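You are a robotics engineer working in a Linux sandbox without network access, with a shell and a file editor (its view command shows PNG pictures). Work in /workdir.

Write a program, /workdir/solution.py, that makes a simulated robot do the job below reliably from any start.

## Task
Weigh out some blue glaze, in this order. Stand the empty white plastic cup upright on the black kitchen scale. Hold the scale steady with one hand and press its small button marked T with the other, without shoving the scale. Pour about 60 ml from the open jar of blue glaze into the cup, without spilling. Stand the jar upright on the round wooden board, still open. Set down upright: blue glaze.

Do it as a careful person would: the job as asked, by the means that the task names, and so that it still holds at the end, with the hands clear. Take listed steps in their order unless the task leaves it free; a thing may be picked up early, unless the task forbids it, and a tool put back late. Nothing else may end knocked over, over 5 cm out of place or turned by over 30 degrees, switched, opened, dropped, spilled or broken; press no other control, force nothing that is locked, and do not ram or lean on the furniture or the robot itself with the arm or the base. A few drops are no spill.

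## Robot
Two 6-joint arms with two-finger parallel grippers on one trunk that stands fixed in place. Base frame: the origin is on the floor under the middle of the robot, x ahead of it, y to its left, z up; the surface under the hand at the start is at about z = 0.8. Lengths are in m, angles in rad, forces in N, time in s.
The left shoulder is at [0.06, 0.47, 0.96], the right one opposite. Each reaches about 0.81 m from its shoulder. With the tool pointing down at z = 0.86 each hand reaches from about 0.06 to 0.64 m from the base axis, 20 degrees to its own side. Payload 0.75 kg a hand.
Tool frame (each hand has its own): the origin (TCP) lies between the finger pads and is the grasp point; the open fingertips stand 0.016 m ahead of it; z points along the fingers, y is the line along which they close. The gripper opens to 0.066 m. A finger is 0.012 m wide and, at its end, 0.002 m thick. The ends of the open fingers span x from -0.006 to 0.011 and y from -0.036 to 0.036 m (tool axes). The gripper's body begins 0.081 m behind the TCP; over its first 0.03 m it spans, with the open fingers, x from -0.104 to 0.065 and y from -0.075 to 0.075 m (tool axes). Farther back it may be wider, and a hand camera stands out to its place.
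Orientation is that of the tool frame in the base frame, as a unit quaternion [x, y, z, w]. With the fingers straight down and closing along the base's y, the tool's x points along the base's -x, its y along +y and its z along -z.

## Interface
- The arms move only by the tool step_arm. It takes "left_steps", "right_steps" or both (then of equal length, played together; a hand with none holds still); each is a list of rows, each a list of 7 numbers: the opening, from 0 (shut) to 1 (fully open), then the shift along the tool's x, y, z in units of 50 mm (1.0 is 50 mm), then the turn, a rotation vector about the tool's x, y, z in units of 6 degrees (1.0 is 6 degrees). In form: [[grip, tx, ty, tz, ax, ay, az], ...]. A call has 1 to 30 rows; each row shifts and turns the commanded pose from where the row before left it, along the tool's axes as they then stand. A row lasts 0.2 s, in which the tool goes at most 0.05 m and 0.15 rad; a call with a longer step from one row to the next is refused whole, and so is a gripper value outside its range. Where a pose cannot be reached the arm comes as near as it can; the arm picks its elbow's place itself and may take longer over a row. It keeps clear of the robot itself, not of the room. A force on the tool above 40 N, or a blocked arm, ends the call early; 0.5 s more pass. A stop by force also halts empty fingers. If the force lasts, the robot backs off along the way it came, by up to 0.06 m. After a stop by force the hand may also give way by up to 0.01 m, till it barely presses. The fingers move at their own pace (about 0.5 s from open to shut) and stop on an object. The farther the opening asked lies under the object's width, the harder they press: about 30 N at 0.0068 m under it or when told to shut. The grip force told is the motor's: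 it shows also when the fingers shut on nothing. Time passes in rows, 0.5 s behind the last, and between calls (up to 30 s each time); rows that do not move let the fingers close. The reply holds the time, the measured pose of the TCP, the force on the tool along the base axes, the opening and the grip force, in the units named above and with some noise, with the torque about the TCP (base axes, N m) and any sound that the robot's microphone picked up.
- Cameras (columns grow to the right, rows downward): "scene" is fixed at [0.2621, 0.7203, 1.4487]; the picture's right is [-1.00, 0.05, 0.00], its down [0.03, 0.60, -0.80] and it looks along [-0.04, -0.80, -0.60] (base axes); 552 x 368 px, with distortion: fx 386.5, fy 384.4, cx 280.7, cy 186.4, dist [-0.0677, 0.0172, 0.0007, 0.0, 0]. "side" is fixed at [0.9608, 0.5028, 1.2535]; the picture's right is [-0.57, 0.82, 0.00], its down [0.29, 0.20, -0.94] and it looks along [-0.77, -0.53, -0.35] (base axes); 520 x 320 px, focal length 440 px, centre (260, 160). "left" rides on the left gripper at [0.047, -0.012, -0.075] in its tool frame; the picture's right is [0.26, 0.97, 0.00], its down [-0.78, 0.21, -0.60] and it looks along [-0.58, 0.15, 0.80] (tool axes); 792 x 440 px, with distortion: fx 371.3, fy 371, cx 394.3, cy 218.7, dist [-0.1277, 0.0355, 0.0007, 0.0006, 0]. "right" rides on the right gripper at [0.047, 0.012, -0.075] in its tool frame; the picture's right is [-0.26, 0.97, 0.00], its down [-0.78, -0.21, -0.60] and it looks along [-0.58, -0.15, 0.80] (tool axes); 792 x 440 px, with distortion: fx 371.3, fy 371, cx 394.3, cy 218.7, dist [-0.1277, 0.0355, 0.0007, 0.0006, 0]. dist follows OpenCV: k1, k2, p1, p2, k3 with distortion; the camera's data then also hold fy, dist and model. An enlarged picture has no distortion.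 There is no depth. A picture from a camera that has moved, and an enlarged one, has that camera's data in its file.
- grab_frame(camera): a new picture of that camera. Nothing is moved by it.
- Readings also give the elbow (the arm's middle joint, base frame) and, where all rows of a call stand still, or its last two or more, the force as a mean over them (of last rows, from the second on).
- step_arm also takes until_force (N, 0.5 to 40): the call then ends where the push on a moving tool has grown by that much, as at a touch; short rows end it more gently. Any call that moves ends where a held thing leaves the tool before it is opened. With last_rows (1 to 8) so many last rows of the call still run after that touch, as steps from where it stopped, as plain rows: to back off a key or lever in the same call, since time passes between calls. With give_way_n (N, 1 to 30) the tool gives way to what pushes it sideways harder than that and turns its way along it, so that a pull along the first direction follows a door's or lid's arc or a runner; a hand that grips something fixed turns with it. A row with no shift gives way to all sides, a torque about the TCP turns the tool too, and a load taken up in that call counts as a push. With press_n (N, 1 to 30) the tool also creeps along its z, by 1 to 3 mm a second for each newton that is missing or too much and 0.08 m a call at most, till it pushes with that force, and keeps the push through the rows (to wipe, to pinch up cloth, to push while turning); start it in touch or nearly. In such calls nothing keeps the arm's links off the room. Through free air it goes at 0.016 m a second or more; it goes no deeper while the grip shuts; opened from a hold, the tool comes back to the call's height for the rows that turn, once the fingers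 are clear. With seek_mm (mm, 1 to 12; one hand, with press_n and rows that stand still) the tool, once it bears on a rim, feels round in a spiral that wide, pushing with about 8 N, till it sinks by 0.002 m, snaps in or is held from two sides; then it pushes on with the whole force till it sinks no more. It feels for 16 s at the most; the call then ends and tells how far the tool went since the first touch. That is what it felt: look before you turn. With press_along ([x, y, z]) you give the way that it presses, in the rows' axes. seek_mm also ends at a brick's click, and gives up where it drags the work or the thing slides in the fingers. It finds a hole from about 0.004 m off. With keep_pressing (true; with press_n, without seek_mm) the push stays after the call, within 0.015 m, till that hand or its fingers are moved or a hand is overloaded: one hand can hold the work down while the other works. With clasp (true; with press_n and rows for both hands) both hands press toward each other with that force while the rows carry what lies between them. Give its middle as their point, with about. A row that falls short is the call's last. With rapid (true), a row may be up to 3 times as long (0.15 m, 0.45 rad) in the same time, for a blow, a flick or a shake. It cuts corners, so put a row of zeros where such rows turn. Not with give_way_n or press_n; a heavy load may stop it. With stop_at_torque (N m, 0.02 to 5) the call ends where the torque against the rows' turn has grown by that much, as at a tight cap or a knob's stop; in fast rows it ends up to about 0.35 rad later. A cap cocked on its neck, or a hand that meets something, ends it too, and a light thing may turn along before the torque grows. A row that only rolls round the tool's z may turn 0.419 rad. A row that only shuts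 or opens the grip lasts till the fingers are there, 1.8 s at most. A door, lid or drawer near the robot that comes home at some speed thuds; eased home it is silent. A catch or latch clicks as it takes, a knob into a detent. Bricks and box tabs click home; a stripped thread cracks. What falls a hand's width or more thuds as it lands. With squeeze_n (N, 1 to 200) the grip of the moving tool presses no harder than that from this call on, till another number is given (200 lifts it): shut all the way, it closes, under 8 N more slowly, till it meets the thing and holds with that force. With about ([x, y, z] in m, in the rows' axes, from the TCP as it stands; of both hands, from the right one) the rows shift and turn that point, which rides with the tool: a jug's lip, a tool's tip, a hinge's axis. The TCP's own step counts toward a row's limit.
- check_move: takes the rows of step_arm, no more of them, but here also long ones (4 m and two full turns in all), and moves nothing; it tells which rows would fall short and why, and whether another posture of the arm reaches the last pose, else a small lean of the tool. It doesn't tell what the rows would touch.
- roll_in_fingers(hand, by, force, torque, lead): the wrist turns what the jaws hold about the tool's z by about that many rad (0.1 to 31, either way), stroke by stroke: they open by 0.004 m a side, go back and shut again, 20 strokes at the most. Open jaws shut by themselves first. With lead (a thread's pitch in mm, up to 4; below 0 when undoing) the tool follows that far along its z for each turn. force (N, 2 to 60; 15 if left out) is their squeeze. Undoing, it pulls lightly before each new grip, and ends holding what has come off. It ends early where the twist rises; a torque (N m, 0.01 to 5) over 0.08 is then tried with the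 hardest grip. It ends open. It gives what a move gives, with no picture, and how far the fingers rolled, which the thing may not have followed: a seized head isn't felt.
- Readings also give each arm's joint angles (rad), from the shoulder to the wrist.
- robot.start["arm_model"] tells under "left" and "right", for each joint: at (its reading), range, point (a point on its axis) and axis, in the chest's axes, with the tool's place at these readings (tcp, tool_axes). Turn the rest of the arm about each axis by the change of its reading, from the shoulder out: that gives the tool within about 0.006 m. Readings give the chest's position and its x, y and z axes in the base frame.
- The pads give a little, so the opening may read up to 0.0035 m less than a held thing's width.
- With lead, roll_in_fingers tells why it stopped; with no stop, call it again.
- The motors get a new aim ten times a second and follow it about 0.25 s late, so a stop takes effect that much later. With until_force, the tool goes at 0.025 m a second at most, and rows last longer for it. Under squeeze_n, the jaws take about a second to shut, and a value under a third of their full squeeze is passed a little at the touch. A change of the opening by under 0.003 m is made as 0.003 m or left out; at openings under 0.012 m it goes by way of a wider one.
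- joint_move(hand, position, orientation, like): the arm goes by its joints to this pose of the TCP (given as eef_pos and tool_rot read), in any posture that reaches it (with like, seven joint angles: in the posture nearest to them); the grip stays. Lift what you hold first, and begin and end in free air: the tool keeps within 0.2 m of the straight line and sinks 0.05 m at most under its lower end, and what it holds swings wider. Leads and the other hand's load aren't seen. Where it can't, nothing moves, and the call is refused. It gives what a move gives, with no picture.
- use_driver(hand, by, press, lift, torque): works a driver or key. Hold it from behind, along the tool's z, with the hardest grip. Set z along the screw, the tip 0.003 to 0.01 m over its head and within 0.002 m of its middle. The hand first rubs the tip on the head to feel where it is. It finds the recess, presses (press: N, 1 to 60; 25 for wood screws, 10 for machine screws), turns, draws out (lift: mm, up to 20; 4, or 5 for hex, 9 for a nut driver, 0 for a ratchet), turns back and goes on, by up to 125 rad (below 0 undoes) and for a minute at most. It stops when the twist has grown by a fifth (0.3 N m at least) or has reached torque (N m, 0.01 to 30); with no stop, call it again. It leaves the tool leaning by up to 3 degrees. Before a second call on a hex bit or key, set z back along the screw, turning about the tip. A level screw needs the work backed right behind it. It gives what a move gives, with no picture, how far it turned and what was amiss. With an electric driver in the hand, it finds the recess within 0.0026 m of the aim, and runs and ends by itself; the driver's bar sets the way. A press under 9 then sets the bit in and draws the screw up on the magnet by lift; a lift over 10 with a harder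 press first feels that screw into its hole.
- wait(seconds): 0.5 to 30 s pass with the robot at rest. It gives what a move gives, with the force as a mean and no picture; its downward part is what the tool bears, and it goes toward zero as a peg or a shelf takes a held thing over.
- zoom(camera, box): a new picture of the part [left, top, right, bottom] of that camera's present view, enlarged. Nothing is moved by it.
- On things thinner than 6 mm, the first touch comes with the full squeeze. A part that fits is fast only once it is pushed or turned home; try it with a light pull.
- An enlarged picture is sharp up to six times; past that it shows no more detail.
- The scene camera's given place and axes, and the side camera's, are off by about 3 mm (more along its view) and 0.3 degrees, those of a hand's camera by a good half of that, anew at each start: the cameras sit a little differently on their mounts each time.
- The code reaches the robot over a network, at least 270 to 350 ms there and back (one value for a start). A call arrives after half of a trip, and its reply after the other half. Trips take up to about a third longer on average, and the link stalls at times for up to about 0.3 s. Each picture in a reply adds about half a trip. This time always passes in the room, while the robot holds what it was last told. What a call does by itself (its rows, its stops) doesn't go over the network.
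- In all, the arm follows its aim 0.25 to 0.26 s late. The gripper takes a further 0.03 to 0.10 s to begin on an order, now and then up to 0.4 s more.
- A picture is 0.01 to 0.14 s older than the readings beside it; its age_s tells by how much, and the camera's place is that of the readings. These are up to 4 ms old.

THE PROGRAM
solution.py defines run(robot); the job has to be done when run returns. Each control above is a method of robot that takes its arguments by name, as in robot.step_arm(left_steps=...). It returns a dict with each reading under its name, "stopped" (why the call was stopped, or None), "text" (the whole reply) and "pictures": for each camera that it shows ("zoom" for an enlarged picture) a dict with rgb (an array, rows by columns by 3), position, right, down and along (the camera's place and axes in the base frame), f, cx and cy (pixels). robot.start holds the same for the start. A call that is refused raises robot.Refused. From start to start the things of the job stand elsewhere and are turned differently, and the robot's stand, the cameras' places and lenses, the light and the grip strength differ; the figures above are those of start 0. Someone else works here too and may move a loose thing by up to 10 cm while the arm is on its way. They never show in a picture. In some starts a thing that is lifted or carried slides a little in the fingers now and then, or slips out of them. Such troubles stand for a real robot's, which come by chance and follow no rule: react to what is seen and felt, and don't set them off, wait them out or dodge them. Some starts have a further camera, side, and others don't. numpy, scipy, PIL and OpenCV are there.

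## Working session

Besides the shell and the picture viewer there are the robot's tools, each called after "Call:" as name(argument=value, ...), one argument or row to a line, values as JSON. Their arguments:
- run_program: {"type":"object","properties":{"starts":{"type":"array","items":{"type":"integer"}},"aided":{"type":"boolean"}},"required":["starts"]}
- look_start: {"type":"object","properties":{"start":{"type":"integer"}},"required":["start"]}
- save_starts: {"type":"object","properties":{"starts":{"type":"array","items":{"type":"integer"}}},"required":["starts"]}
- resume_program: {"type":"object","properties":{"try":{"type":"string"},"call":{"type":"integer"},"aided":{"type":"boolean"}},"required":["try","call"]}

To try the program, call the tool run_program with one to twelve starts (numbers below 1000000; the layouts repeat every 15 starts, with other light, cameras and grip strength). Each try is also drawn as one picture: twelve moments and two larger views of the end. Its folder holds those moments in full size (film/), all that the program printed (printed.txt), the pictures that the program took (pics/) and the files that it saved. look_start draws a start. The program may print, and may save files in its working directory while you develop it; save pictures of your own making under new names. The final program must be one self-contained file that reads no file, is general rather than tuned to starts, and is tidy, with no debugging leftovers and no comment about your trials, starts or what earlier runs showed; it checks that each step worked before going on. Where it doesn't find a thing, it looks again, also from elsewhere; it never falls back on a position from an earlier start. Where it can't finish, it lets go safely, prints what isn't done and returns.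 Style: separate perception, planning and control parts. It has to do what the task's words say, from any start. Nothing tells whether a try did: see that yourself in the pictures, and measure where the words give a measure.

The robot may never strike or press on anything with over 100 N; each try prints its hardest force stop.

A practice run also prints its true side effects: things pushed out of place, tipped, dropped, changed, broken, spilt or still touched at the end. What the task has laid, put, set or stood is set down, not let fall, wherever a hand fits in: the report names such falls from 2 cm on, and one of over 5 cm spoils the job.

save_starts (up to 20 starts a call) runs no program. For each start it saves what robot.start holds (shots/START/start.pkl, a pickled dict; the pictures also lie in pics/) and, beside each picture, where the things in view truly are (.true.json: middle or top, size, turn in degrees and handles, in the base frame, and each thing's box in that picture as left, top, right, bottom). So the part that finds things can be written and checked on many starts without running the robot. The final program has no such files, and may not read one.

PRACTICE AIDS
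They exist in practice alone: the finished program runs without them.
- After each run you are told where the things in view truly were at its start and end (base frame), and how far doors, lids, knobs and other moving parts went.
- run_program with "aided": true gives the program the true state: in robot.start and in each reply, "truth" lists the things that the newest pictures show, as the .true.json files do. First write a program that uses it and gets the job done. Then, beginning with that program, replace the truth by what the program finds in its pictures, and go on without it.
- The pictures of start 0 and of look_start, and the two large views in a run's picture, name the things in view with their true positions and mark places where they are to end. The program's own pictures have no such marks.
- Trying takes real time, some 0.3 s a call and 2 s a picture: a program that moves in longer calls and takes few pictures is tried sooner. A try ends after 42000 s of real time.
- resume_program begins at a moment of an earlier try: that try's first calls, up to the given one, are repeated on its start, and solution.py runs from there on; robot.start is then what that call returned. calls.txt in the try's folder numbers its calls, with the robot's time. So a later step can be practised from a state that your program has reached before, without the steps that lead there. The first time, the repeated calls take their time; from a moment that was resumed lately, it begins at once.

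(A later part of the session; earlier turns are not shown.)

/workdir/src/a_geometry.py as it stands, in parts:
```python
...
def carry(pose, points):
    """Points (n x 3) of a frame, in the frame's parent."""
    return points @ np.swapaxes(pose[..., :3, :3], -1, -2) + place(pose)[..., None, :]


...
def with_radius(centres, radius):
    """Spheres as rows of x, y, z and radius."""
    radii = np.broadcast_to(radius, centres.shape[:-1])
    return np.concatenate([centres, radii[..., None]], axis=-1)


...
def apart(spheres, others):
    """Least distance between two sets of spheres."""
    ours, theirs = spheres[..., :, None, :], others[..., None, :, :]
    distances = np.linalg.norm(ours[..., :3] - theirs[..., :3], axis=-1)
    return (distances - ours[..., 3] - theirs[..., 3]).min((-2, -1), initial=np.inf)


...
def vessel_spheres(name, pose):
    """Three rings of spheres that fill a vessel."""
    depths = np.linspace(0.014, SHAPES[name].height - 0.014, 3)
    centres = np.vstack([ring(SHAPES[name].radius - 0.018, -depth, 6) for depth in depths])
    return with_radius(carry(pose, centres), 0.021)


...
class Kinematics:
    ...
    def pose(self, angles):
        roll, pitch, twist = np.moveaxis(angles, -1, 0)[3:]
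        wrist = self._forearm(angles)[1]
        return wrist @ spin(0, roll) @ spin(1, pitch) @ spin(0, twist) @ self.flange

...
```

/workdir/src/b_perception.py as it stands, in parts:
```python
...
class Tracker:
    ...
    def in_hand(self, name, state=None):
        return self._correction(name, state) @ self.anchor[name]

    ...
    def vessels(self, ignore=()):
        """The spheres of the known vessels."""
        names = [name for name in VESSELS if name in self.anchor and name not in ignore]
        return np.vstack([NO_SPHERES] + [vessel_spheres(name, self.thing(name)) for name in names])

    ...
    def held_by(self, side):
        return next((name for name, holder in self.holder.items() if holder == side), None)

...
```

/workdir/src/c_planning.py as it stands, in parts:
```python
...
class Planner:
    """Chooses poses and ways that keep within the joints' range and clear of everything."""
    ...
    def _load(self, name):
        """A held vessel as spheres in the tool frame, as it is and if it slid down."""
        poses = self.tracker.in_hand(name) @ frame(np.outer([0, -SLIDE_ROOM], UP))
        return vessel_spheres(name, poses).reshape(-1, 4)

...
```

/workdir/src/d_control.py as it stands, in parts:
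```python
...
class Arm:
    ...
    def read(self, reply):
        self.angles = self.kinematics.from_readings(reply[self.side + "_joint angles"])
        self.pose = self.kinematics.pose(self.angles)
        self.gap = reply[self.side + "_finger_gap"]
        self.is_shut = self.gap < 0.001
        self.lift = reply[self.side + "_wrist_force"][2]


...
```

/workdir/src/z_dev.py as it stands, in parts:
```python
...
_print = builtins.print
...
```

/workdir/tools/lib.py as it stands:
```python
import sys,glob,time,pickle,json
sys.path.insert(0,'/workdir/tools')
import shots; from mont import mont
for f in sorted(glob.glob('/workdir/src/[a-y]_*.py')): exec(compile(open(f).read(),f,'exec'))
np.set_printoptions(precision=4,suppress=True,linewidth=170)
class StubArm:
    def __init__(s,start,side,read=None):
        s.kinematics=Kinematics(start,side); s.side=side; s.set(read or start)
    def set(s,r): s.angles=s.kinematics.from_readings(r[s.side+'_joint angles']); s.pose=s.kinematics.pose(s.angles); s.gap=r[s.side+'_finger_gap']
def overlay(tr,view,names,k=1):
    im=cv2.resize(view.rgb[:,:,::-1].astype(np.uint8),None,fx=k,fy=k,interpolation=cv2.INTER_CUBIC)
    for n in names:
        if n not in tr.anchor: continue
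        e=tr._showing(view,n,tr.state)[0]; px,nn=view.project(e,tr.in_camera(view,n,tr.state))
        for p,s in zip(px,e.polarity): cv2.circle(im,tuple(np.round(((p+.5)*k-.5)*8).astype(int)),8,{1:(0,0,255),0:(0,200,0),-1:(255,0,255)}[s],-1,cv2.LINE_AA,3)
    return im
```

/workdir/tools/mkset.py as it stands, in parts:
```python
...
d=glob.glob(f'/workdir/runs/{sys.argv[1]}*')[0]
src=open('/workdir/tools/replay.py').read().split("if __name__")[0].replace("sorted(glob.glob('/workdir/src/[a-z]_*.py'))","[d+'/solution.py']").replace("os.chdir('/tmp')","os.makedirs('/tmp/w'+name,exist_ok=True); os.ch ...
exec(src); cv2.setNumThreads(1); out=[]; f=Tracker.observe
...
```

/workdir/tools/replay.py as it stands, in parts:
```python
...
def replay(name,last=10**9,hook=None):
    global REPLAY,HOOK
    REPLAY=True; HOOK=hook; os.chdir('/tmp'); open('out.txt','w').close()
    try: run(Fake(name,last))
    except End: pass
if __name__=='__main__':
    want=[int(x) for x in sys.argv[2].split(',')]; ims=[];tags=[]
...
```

```bash
cd /workdir; cat > /tmp/t46.py <<'EOF'
import sys
exec(open('/workdir/tools/replay.py').read().split("if __name__")[0])
_r=Planner.route
def route(s,side,goal):
    w=_r(s,side,goal); n=s.tracker.held_by(side)
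    if n=='jar':
        k=s.arms[side].kinematics; J=k.pose(w)@s.tracker.in_hand(n); cup=s.tracker.vessels(['jar'])
        d=apart(vessel_spheres('jar',J),cup); L=s._load(n); d2=apart(with_radius(carry(k.pose(w),L[:,:3]),L[:,3]),cup)
        _print(SPY.n,'clearance mm: least %.0f, goal %.0f; with the slide margin: least %.0f, goal %.0f'%(d.min()*1e3,d[-1]*1e3,d2.min()*1e3,d2[-1]*1e3))
    return w
Planner.route=route
replay(sys.argv[1],int(sys.argv[2]))
EOF
python3 /tmp/t46.py 033_start30015 157 & python3 /tmp/t46.py 033_start7805 150; wait
```

```text
Setback: the cup is no longer seen where it was.
155 clearance mm: least -8, goal 26; with the slide margin: least -35, goal -3
136 clearance mm: least 13, goal 26; with the slide margin: least -15, goal -4
```

```bash
cd /workdir; wc -l src/*.py; cat src/c_planning.py
```

```text
  319 src/a_geometry.py
  650 src/b_perception.py
  267 src/c_planning.py
  121 src/d_control.py
  397 src/e_job.py
   99 src/z_dev.py
 1853 total


# ======================================================================================
# Planning
# ======================================================================================

UPSIDE_DOWN = spin(0, np.pi)
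HOVER = 0.07
PINCH_GAP = 0.03
# The room that is left under a held vessel, in case it slides down in the fingers.
SLIDE_ROOM = 0.03


def pinch(name, flipped, lean):
    """The tool's pose in a vessel's frame when it pinches the wall at -x, across from the lip."""
    inward = {"cup": -6 * DEG, "jar": 12 * DEG}[name]
    return (frame([-SHAPES[name].rim, 0, -0.002]) @ spin(1, inward) @ spin(0, lean)
            @ spin(2, np.pi / 2 + np.pi * flipped) @ UPSIDE_DOWN @ frame([-0.004, 0, 0]))


def pouring(cup, azimuth, tilt):
    """The jar's pose when it leans this way with its lip as low over the cup as is safe.

    The lip is held past the cup's middle, as a thin stream clings to the jar's neck.
    """
    jar, spare, ahead = SHAPES["jar"], 0.009, 0.006
    bulge, to_rim = jar.radius - jar.rim, SHAPES["cup"].radius + ahead
    wall_clear = (bulge + spare + to_rim * np.cos(tilt)) / np.maximum(np.sin(tilt), 0.1)
    foot_clear = jar.height * np.cos(tilt) + bulge * np.sin(tilt) + SLIDE_ROOM
    height = np.maximum(np.minimum(wall_clear, foot_clear), 0.032)
    lip = place(cup) + np.multiply.outer(height, UP) + ahead * heading(azimuth)
    return frame(lip) @ spin(2, azimuth) @ spin(1, tilt) @ frame([-jar.rim, 0, 0])


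def from_above(poses):
    """Each pose, after the one that hovers over it."""
    return np.stack([raised(poses, HOVER), poses], axis=-3)


def barrier(distance, tight):
    """A cost that is 1 where a distance is tight, and grows steeply below that."""
    return (tight / np.maximum(distance, tight / 30)) ** 2


def travel(angles, others):
    """The cost of going from one posture to another."""
    return 0.08 * np.abs(angles - others).max(-1)


def cheapest(costs, what, limit=6):
    if not costs.min() < limit:
        raise NoWay(f"found no safe way to {what}")
    return np.unravel_index(costs.argmin(), costs.shape)


class Planner:
    """Chooses poses and ways that keep within the joints' range and clear of everything."""

    POUR_TILTS = np.array([0, 20, 30, 45, 60, 78]) * DEG
    AZIMUTHS = all_round(24)
    # Other things lie at the back of the table: distances ahead, and the heights to keep there.
    SKYLINE = [0.44, 0.54, 0.6], TABLE + np.array([0.04, 0.1, 0.2])

    def __init__(self, arms, eyes):
        self.arms, self.eyes, self.tracker = arms, eyes, eyes.tracker

    # ---- costs

    def _obstacles(self, side, ignore=()):
        """The trunk, the other arm and the vessels that this hand does not hold, as spheres."""
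        trunk = with_radius(np.outer(np.linspace(TABLE, 1.4, 9), UP), 0.06)
        other_arm = grown(self.tracker.spheres(OTHER[side]), 0.012)
        vessels = self.tracker.vessels([*ignore, self.tracker.held_by(side)])
        return np.vstack([trunk, other_arm, vessels])

    def _strain(self, side, angles, gap, obstacles, load=None):
        """How awkward postures are; a load is given as spheres in the tool frame."""
        kinematics = self.arms[side].kinematics
        low, high = kinematics.limits.T
        bends = np.minimum(kinematics.bend(angles) - 0.4, angles[..., 4] - 0.05)
        room = np.minimum(np.minimum(angles - low, high - angles).min(-1), bends)
        spheres = kinematics.spheres(angles, gap)
        x, _, z, radius = np.moveaxis(spheres[..., FINGER_SPHERES:, :], -1, 0)
        intrusion = (np.interp(x + radius, *self.SKYLINE) - z + radius).max(-1).clip(0)
        if load is not None:
            carried = with_radius(carry(kinematics.pose(angles), load[:, :3]), load[:, 3])
            spheres = np.concatenate([spheres, carried], axis=-2)
        return (barrier(room, 0.1) + barrier(apart(spheres, obstacles), 0.007)
                + barrier((z - radius).min(-1) - TABLE - 0.02, 0.01) + 12 * intrusion)

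    def _rate(self, side, poses, gap, obstacles):
        """First joint angles and cost of each row of poses that a hand is to go through."""
        angles = self.arms[side].kinematics.solve(poses)
        jumps = np.abs(np.diff(angles, axis=-2)).max((-2, -1), initial=0)
        costs = self._strain(side, angles, gap, obstacles).max(-1) + barrier(2 - jumps, 0.4)
        return angles[..., 0, :], costs

    # ---- ways

    def _empty_ways(self, side, stops):
        """Ways by the joints, directly or by way of the resting posture."""
        kinematics = self.arms[side].kinematics
        start, lifted, over, goal = stops
        rise = kinematics.solve(blend(start, lifted, np.linspace(0, 1, 8)))
        sink = kinematics.solve(blend(over, goal, np.linspace(0, 1, 8)))
        rest = kinematics.solve(self.resting(side))
        for middle in ((rise[-1] + sink[0]) / 2, rest, np.r_[rest[:3], sink[0, 3:]]):
            yield np.vstack([rise, np.linspace(rise[-1], middle, 14),
                             np.linspace(middle, sink[0], 14), sink])

    def _loaded_ways(self, side, name, stops):
        """Ways on which a held vessel stays upright, turning either way round."""
        start, lifted, over, goal = (stop @ self.tracker.in_hand(name) for stop in stops)
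        shares = np.linspace(0, 1, 28)
        for extra in (0, 2 * np.pi, -2 * np.pi):
            poses = np.vstack([blend(start, lifted, np.linspace(0, 1, 8)),
                               blend(lifted, over, shares) @ spin(2, extra * shares),
                               blend(over, goal, np.linspace(0, 1, 8))])
            yield self.arms[side].kinematics.solve(poses @ self.tracker.grip_on(name))

    def _load(self, name):
        """A held vessel as spheres in the tool frame, as it is and if it slid down."""
        poses = self.tracker.in_hand(name) @ frame(np.outer([0, -SLIDE_ROOM], UP))
        return vessel_spheres(name, poses).reshape(-1, 4)

    def route(self, side, goal):
        """Joint angles along a free way to a pose, no higher than need be."""
        start, name = self.tracker.tool(side), self.tracker.held_by(side)
        ways = []
        for level in TABLE + np.array([0.125, 0.16, 0.2, 0.25, 0.32]):
            lifted, over = (raised(pose, max(0, level - pose[2, 3])) for pose in (start, goal))
            stops = start, lifted, over, goal
            ways += self._loaded_ways(side, name, stops) if name else self._empty_ways(side, stops)
        ways = np.array(ways)
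        load = self._load(name) if name else None
        strain = self._strain(side, ways, self.arms[side].gap, self._obstacles(side), load)
        steps = np.abs(np.diff(ways, axis=1)).max(-1)
        heights = place(self.arms[side].kinematics.pose(ways))[..., 2]
        sag = (heights[:, [7, -8]].min(-1) - heights[:, 7:-7].min(-1) - 0.01).clip(0)
        costs = (strain.max(-1) - strain[:, [0, -1]].max(-1) + 0.1 * steps.sum(-1)
                 + 20 * sag + 20 * (steps.max(-1) > 0.5))
        return ways[cheapest(costs, f"move the {side} arm")]

    @staticmethod
    def resting(side):
        outward = 1 if side == "left" else -1
        return (frame([0.24, 0.36 * outward, TABLE + 0.28]) @ spin(2, np.pi - 0.6 * outward)
                @ UPSIDE_DOWN)

    # ---- looking

    def viewpoint(self, side, targets, seen_from=(), ignore=(), coming=NO_SPHERES):
        """A pose from which a hand's camera sees the targets, unlike the postures given.

        It keeps clear of the spheres that are coming, and looks past them.
        """
        azimuth, zenith, distance, roll, nod = grid(
            all_round(10), np.array([8, 25, 40, 52]) * DEG, [0.3, 0.38], all_round(8),
            [0, 14 * DEG])
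        cameras = (frame(targets.mean(0)) @ spin(2, azimuth) @ spin(1, zenith)
                   @ raised(UPSIDE_DOWN, distance) @ spin(2, roll) @ spin(0, -nod))
        poses = cameras @ np.linalg.inv(self.eyes.mounts[side])
        kinematics = self.arms[side].kinematics
        angles = kinematics.solve(poses)
        keep = ((poses[:, 2, 3] > TABLE + 0.16)
                & (self._strain(side, angles, FULL_GAP, NO_SPHERES) < 2))
        if not keep.any():
            raise NoWay(f"the {side} arm has no place to look from")
        cameras, poses, angles = cameras[keep], poses[keep], angles[keep]
        own = np.delete(kinematics.spheres(angles, FULL_GAP), CAMERA_SPHERE, axis=1)
        others = np.vstack([self._obstacles(side, ignore), coming])
        blockers = np.concatenate([own, np.tile(others, (len(own), 1, 1))], axis=1)
        seen = self.eyes.share_in_view(side, cameras, targets, grown(blockers, 0.004))
        costs = (self._strain(side, angles, FULL_GAP, grown(others, 0.015)) + 4 * (1 - seen)
                 + 0.6 * zenith[keep] ** 2 + travel(angles, self.tracker.angles(side)))
        for posture in seen_from:
            differences = (angles - posture) * [2, 2, 2, 2, 2, 0.7]
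            costs += 1.5 * np.exp(-(differences ** 2).sum(1) / 2)
        return poses[cheapest(costs, f"look with the {side} hand")]

    # ---- handling the vessels

    def _rate_spots(self, side, name, support, grip):
        """Poses of a vessel in the frame of the scale or the board; joint angles; costs."""
        shifts = SUPPORTS[support] + np.vstack([np.zeros(3), ring(0.03, 0, 8)])
        shift, yaw = grid(np.arange(len(shifts)), self.AZIMUTHS)
        spots = raised(frame(shifts[shift]) @ spin(2, yaw), SHAPES[name].height)
        vessels = self.tracker.thing(support) @ spots
        angles, costs = self._rate(side, from_above(vessels @ grip), PINCH_GAP,
                                   self._obstacles(side, [name]))
        room = apart(vessel_spheres(name, vessels), self.tracker.vessels([name]))
        return spots, angles, costs + barrier(room, 0.007) + 0.4 * (shift > 0)

    def _rate_pours(self, side, grip):
        azimuths, tilts = np.meshgrid(self.AZIMUTHS, self.POUR_TILTS, indexing="ij")
        jars = pouring(self.tracker.thing("cup"), azimuths, tilts)
        return self._rate(side, jars @ grip, 0.003, self._obstacles(side, ["jar"]))

    def grasp(self, name, support, to_pour):
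        """The hand, the turn of the vessel's frame and the grip that suit all that follows."""
        sides = [side for side in SIDES if not self.tracker.held_by(side)]
        grips = list(itertools.product(sides, (0, 1), np.array([0, 18, -18, 34, -34]) * DEG))
        costs = []
        for side, flipped, lean in grips:
            grip = pinch(name, flipped, lean)
            poses = from_above(self.tracker.thing(name) @ spin(2, self.AZIMUTHS) @ grip)
            angles, cost = self._rate(side, poses, PINCH_GAP, self._obstacles(side, [name]))
            cost += 3 * lean ** 2 + 0.5 * travel(angles, self.tracker.angles(side))
            if cost.min() < 6:
                stations = [self._rate_spots(side, name, support, grip)[1:]]
                stations += [self._rate_pours(side, grip)] if to_pour else []
                for later, later_cost in stations:
                    cost += (later_cost + travel(angles[:, None], later)).min(-1)
            costs.append(cost)
        which, azimuth = cheapest(np.array(costs), f"take the {name}", limit=9)
        side, flipped, lean = grips[which]
        return side, spin(2, self.AZIMUTHS[azimuth]), pinch(name, flipped, lean)

    def spot(self, name, support):
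        """Where in the support's frame the held vessel is best stood."""
        side = self.tracker.holder[name]
        spots, angles, costs = self._rate_spots(side, name, support, self.tracker.grip_on(name))
        costs += travel(angles, self.tracker.angles(side))
        return spots[cheapest(costs, f"set down the {name}")]

    def pour(self):
        """The best way to tip the held jar, and the spheres that it and its arm then sweep."""
        side, grip = self.tracker.holder["jar"], self.tracker.grip_on("jar")
        kinematics = self.arms[side].kinematics
        angles, costs = self._rate_pours(side, grip)
        azimuth = self.AZIMUTHS[cheapest(costs + travel(angles, self.tracker.angles(side)), "pour")]
        jars = pouring(self.tracker.thing("cup"), azimuth, self.POUR_TILTS)
        arm = kinematics.spheres(kinematics.solve(jars @ grip), 0.003)
        return azimuth, np.concatenate([arm, vessel_spheres("jar", jars)], axis=1).reshape(-1, 4)

    # ---- taring

    def _fingertip_options(self, side, spot, easy_lean):
        """The best poses, in the scale's frame, for shut fingers on a spot; costs; spheres."""
        scale, kinematics = self.tracker.thing("scale"), self.arms[side].kinematics
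        leans = np.vstack([np.zeros(3)] + [ring(lean * DEG, 0, 10) for lean in (13, 26, 39)])
        lean, yaw = grid(np.arange(len(leans)), all_round(12))
        local = frame(spot, leans[lean]) @ spin(2, yaw) @ UPSIDE_DOWN @ frame(-FINGERTIP)
        poses = from_above(scale @ local)
        angles, costs = self._rate(side, poses, 0, self.tracker.vessels())
        near = raised(scale @ local, 0.025)
        fingers = kinematics.spheres(kinematics.solve(near), 0)[:, :FINGER_SPHERES]
        display = carry(scale, DISPLAY + ring(0.015, 0, 12))
        seen = self.eyes.share_in_view(side, near @ self.eyes.mounts[side], display, fingers)
        costs += (0.4 * (leans[lean] ** 2).sum(-1) / easy_lean ** 2 + 0.5 * (1 - seen)
                  + 0.5 * travel(angles, self.tracker.angles(side)))
        best = np.argsort(costs)[:120]
        spheres = kinematics.spheres(kinematics.solve(poses[best]), 0)
        hand_and_forearm = spheres[..., FINGER_SPHERES - 1:-5, :].reshape(len(best), -1, 4)
        return local[best], costs[best], hand_and_forearm

    def tare(self):
        """The hand that steadies the scale, and in the scale's frame its pose and the other's."""
        options, costs = [], []
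        for side in SIDES:
            holds, hold_costs, holders = self._fingertip_options(side, STEADY_SPOT, 35 * DEG)
            presses, press_costs, pressers = self._fingertip_options(OTHER[side], BUTTON, 22 * DEG)
            gaps = np.array([apart(holder, pressers) for holder in holders])
            options.append((holds, presses))
            costs.append(hold_costs[:, None] + press_costs + barrier(gaps, 0.018))
        which, hold, press = cheapest(np.array(costs), "reach the scale with both hands", limit=9)
        return SIDES[which], options[which][0][hold], options[which][1][press]
```

```bash
cd /workdir; cat src/e_job.py
```

```text
# ======================================================================================
# The job
# ======================================================================================


class Job:
    """The steps of the task. Each can be started again from wherever it went wrong."""

    SQUEEZE = {"cup": 12, "jar": 200}
    GRAMS_PER_RADIAN = 6.5 / DEG
    # A little more runs out after the last reading.
    ENOUGH = TARGET_GRAMS - 2

    def __init__(self, robot):
        self.arms = {side: Arm(robot.start, side) for side in SIDES}
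        self.eyes = Eyes(robot, self.arms)
        self.tracker = self.eyes.tracker
        self.planner = Planner(self.arms, self.eyes)
        self.control = Controller(robot, self.arms, self.tracker)
        self.taken_from, self.watched_from = {}, []
        self.poured, self.dry_tilt = 0, 24 * DEG

    # ---- moving

    def move(self, side, pose):
        pace = 0.5 if self.tracker.held_by(side) else 1.0
        self.control.follow(side, self.planner.route(side, pose), pace)

    def bring(self, name, pose):
        """Carry a held vessel to this pose."""
        self.move(self.tracker.holder[name], pose @ self.tracker.grip_on(name))

    def rest(self, *sides):
        """Take these hands out of the way, as far as they are empty."""
        for side in sides:
            pose = self.planner.resting(side)
            away = np.linalg.norm(self.tracker.tool(side) - pose) > 0.1
            if away and not self.tracker.held_by(side):
                self.move(side, pose)

    def face(self, side, targets, seen_from, **options):
        """Bring a hand's camera to a new place from which it sees the targets."""
        self.move(side, self.planner.viewpoint(side, targets, seen_from, **options))
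        self.control.grip(side, FULL_GAP)
        seen_from.append(self.tracker.angles(side))

    # ---- looking

    def search_round(self, name, area, point):
        """Look for a thing round a point from two places, with the nearest empty hand."""
        side = min((side for side in SIDES if not self.tracker.held_by(side)),
                   key=lambda side: np.linalg.norm(self.arms[side].kinematics.shoulder - point))
        self.rest(OTHER[side])
        seen_from = []
        for _ in range(2):
            try:
                self.face(side, point + ring(0.1, 0, 16), seen_from, ignore=[name])
            except NoWay:
                return False
            if self.eyes.search(side, name, area):
                return True
        return False

    def search_by_hand(self, name, area):
        """Search an area strip by strip, from the robot outward."""
        strips = int(np.ceil((area[1, 1] - area[0, 1]) / 0.4))
        middles = sorted(np.linspace(*area[:, 1], 2 * strips + 1)[1::2], key=abs)
        return any(self.search_round(name, area, np.array([area[:, 0].mean(), y, TABLE + 0.04]))
                   for y in middles)

    def search_from_afar(self, name, area):
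        return any(self.eyes.search(camera, name, area) for camera in self.eyes.fixed)

    def look_round(self):
        """Search for all things from afar; every fixed camera learns its error from them."""
        for name in SHAPES:
            if name not in self.tracker.holder and self.search_from_afar(name, WORK_AREA):
                for camera in self.eyes.fixed[1:]:
                    self.eyes.confirms(camera, name)

    def find(self, name):
        """Search for a thing, first near where it last was, and from several places."""
        areas = [WORK_AREA]
        if name in self.tracker.anchor:
            last = place(self.tracker.thing(name))[:2]
            areas.insert(0, np.array([last - 0.13, last + 0.13]))
        if not any(self.search_from_afar(name, area) or self.search_by_hand(name, area)
                   for area in areas):
            raise Trouble(f"the {name} is nowhere to be seen")

    def is_in_place(self, name, side=None):
        """Whether a camera, this hand's first, shows a thing where it is expected or close by."""
        if name not in self.tracker.anchor:
            return False
        cameras = [side, OTHER[side], *self.eyes.fixed] if side else [*self.eyes.fixed, *SIDES]
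        for times in (0, 5):
            self.tracker.doubt(name, times)
            if self.eyes.any_confirms(cameras, name):
                return True
        return False

    def locate(self, *names):
        for name in names:
            if not self.is_in_place(name):
                self.find(name)

    def check(self, name, side):
        if not self.is_in_place(name, side):
            raise Trouble(f"the {name} is no longer seen where it was")

    def calibrate(self, side):
        """Learn an arm's errors by looking at the scale from four postures."""
        seen_from, misses = [], 0
        while len(seen_from) - misses < 4:
            self.rest(OTHER[side])
            self.face(side, carry(self.tracker.thing("scale"), SCALE_TOP), seen_from)
            if self.eyes.studies_scale(side):
                continue
            misses += 1
            if misses == 1:
                self.locate("scale")
            elif misses > 4 or not self.search_by_hand("scale", WORK_AREA):
                raise Trouble(f"the {side} hand's camera does not make out the scale")

    def stands_on(self, name, support):
        self.locate(support, name)
        return self.tracker.is_over(name, support)

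    def watch_scale(self, side, seen_from, coming):
        """Bring a hand's camera to where it sees the display and the cup's rim."""
        targets = np.vstack([carry(self.tracker.thing("scale"), DISPLAY_OUTLINE),
                             carry(self.tracker.thing("cup"), ring(0.055, 0, 8))])
        self.face(side, targets, seen_from, coming=coming)

    def weigh(self, side, coming=NO_SPHERES):
        """Read the scale with an empty hand's camera or a fixed one, moving the hand if need be."""
        seen_from = [self.tracker.angles(side)]
        for _ in range(4):
            for camera in [side, *self.eyes.fixed]:
                grams = self.eyes.grams(camera)
                if grams is not None:
                    return grams
            self.watch_scale(side, seen_from, coming)
        raise Trouble("the scale's display cannot be read")

    # ---- handling the vessels

    def check_hold(self, name):
        """Make sure that a vessel is still in the fingers, and see how it lies in them."""
        side = self.tracker.holder[name]
        if self.arms[side].is_shut:
            raise Trouble(f"the {name} is not in the fingers")
        self.eyes.study_grip(name)
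        self.is_in_place(name, OTHER[side])

    def check_firm_hold(self, name):
        self.check_hold(name)
        if self.tracker.is_slipping(name):
            raise Trouble(f"the {name} has slid in the fingers")

    def pick_up(self, name, support, to_pour=False):
        """Take a vessel by its wall, as suits setting it on the support later."""
        self.rest(*SIDES)
        self.locate(name)
        side, turn, grip = self.planner.grasp(name, support, to_pour)
        self.control.grip(side, PINCH_GAP)
        self.move(side, raised(self.tracker.thing(name) @ turn @ grip, HOVER))
        for height in (0.036, 0):
            self.check(name, side)
            self.control.reach(side, raised(self.tracker.thing(name) @ turn @ grip, height), 0.3)
        self.check(name, side)
        self.taken_from[name] = self.tracker.thing(name) @ turn
        for squeeze in (5, self.SQUEEZE[name]):
            self.control.grip(side, 0, squeeze_n=squeeze)
        self.tracker.picked_up(name, side, self.taken_from[name])
        self.control.rise(side, 0.03, pace=0.25)
        self.check_firm_hold(name)

    def lower(self, name, pose):
        """Lower the held vessel till it stands at this pose."""
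        if not self.control.touch(self.tracker.holder[name], pose @ self.tracker.grip_on(name), 6):
            raise Trouble(f"the {name} met nothing to stand on")

    def release(self, name):
        side = self.tracker.holder[name]
        for gap in (0.01, 0.023):
            self.control.grip(side, gap)
        self.tracker.let_go(name)
        self.control.rise(side, HOVER, pace=0.3)

    def put_back(self, name):
        """Stand a held vessel where it was taken from."""
        self.bring(name, raised(self.taken_from[name], SLIDE_ROOM))
        self.check_hold(name)
        self.lower(name, self.taken_from[name])
        self.release(name)

    def stand(self, name, support):
        """Stand a vessel on the scale or the board, unless it is there."""
        if name not in self.tracker.holder:
            if self.stands_on(name, support):
                return
            self.pick_up(name, support)
        side = self.tracker.holder[name]
        self.rest(OTHER[side])
        self.locate(support)
        spot = self.planner.spot(name, support)
        self.bring(name, raised(self.tracker.thing(support) @ spot, SLIDE_ROOM))
        self.check_hold(name)
        self.check(support, side)
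        self.lower(name, self.tracker.thing(support) @ spot)
        self.check(support, side)
        self.release(name)
        self.check(name, side)
        if not self.stands_on(name, support):
            raise Trouble(f"the {name} does not stand on the {support}")

    # ---- pouring

    def tip_jar(self, azimuth, tilts, spare=0.0):
        """Take the jar through these tilts, with its lip over the cup."""
        side = self.tracker.holder["jar"]
        jars = raised(pouring(self.tracker.thing("cup"), azimuth, np.array(tilts)), spare)
        way = self.arms[side].kinematics.solve(jars @ self.tracker.grip_on("jar"))
        self.control.follow(side, np.vstack([self.tracker.angles(side), way]), pace=0.5)

    def right_jar(self, azimuth):
        """Tip the jar back, rising a little as it starts."""
        tilts = np.linspace(tilt_of(self.tracker.thing("jar")), 0, 16)[1:]
        self.tip_jar(azimuth, tilts, spare=0.015)

    def check_lip(self):
        lip = place(self.tracker.thing("jar") @ frame([SHAPES["jar"].rim, 0, 0]))
        if np.linalg.norm((lip - place(self.tracker.thing("cup")))[:2]) > 0.02:
            raise Trouble("the jar's lip is not over the middle of the cup")

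    def check_vessels(self, watcher):
        self.check("cup", watcher)
        self.check_firm_hold("jar")

    def dose(self, azimuth, watcher, swept):
        """Tip the jar a little at a time till the scale shows enough."""
        self.tip_jar(azimuth, np.linspace(0, self.dry_tilt, 9))
        self.check_vessels(watcher)
        self.tracker.cup_is_empty = False
        while self.poured < self.ENOUGH:
            tilt = tilt_of(self.tracker.thing("jar"))
            if tilt > 92 * DEG:
                raise Trouble("no more glaze comes out of the jar")
            self.dry_tilt = max(self.dry_tilt, tilt - 12 * DEG)
            missing = self.ENOUGH + 1 - self.poured
            step = np.clip(missing / self.GRAMS_PER_RADIAN, 0.3 * DEG, 3.5 * DEG)
            self.tip_jar(azimuth, [tilt + (step if self.poured else 3 * DEG)])
            self.check_lip()
            self.check_vessels(watcher)
            self.poured = self.weigh(watcher, swept)

    # ---- the steps

    def survey(self):
        """Find the things, and learn the arms' errors."""
        self.look_round()
        if "scale" not in self.tracker.anchor:
            self.find("scale")
        for side in SIDES:
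            self.calibrate(side)
        for name in SHAPES:
            if name not in self.tracker.anchor:
                self.find(name)

    def place_cup(self):
        self.stand("cup", "scale")

    def tare(self):
        """One hand bears on the scale while the other presses its button."""
        self.rest(*SIDES)
        self.place_cup()
        holder, hold, press = self.planner.tare()
        presser = OTHER[holder]
        poses = {holder: hold, presser: press}
        for side, pose in poses.items():
            self.control.grip(side, 0, squeeze_n=200)
            self.move(side, raised(self.tracker.thing("scale") @ pose, HOVER))
            self.check("scale", side)
        for side, pose in poses.items():
            near = raised(self.tracker.thing("scale") @ pose, 0.025)
            self.control.reach(side, near, tolerance=0.004)
            self.check("scale", side)
        if not self.control.touch(holder, self.tracker.thing("scale") @ hold, force=7):
            raise Trouble("the steadying hand did not meet the scale")
        self.check("scale", presser)
        self.control.touch(presser, self.tracker.thing("scale") @ press, force=27)
        self.control.rise(presser, HOVER)
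        self.control.rise(holder, HOVER)
        self.rest(presser)
        if self.weigh(holder) > 1:
            raise Trouble("the scale does not show zero")

    def pour(self):
        """One hand pours while the other's camera watches the cup and the display."""
        if self.poured >= self.ENOUGH:
            return
        if "jar" not in self.tracker.holder:
            self.place_cup()
            self.pick_up("jar", "board", to_pour=True)
        watcher = OTHER[self.tracker.holder["jar"]]
        self.rest(watcher)
        if not self.stands_on("cup", "scale"):
            self.put_back("jar")
            raise Trouble("the cup is no longer on the scale")
        azimuth, swept = self.planner.pour()
        self.watch_scale(watcher, self.watched_from, swept)
        self.poured = self.weigh(watcher, swept)
        self.check_vessels(watcher)
        self.bring("jar", raised(pouring(self.tracker.thing("cup"), azimuth, 0.0), 0.01))
        self.check_vessels(watcher)
        try:
            self.dose(azimuth, watcher, swept)
        finally:
            self.right_jar(azimuth)
        self.poured = self.weigh(watcher, swept)
        if self.poured < TARGET_GRAMS - TOLERANCE_GRAMS:
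            raise Trouble(f"the scale shows only {self.poured} g")

    def place_jar(self):
        self.stand("jar", "board")

    def finish(self):
        """Take the hands away, and see that both vessels still stand where they belong."""
        for step in (self.place_cup, self.place_jar):
            self.rest(*SIDES)
            step()
        self.rest(*SIDES)

    # ---- when something has gone wrong

    def back_off(self):
        """Note what has left the fingers, lift the hands clear, and put back what is slipping."""
        for side in SIDES:
            name = self.tracker.held_by(side)
            if name and self.arms[side].is_shut:
                self.tracker.let_go(name)
                self.control.grip(side, PINCH_GAP)
            clear = TABLE + (0.13 if self.tracker.held_by(side) else 0.17)
            missing = clear - self.tracker.tool(side)[2, 3]
            if missing > 0.005:
                self.control.rise(side, missing)
        for name in list(filter(self.tracker.is_slipping, self.tracker.holder)):
            self.put_back(name)

    def clear_hands(self):
        """Stand down whatever is held, and take the hands away."""
        self.back_off()
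        for name in list(self.tracker.holder):
            self.put_back(name)
        self.rest(*SIDES)


def attempt(step, job, tries, errors):
    """Try a step several times, every third time afresh. Returns the last trouble, or None."""
    trouble = None
    for count in range(tries):
        try:
            if count % 3:
                job.back_off()
            elif count:
                job.clear_hands()
                job.look_round()
            step()
            return None
        except errors as error:
            trouble = error
            print(f"Setback: {trouble}.")
    return trouble


def run(robot):
    job = Job(robot)
    errors = (Trouble, robot.Refused)
    steps = [("find the things", job.survey),
             ("stand the cup on the scale", job.place_cup),
             ("tare the scale", job.tare),
             ("pour the glaze", job.pour),
             ("stand the jar on the board", job.place_jar),
             ("check that all stands in place with the hands clear", job.finish)]
    for index, (_, step) in enumerate(steps):
        trouble = attempt(step, job, 8, errors)
        if trouble:
            attempt(job.clear_hands, job, 3, errors)
            print(f"Not done ({trouble}): " + "; ".join(title for title, _ in steps[index:]) + ".")
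            return
    if job.poured > TARGET_GRAMS + TOLERANCE_GRAMS:
        print(f"Not done as asked: {job.poured} g of glaze are too much.")
    else:
        print(f"Done: the scale shows {job.poured} g of glaze.")
```

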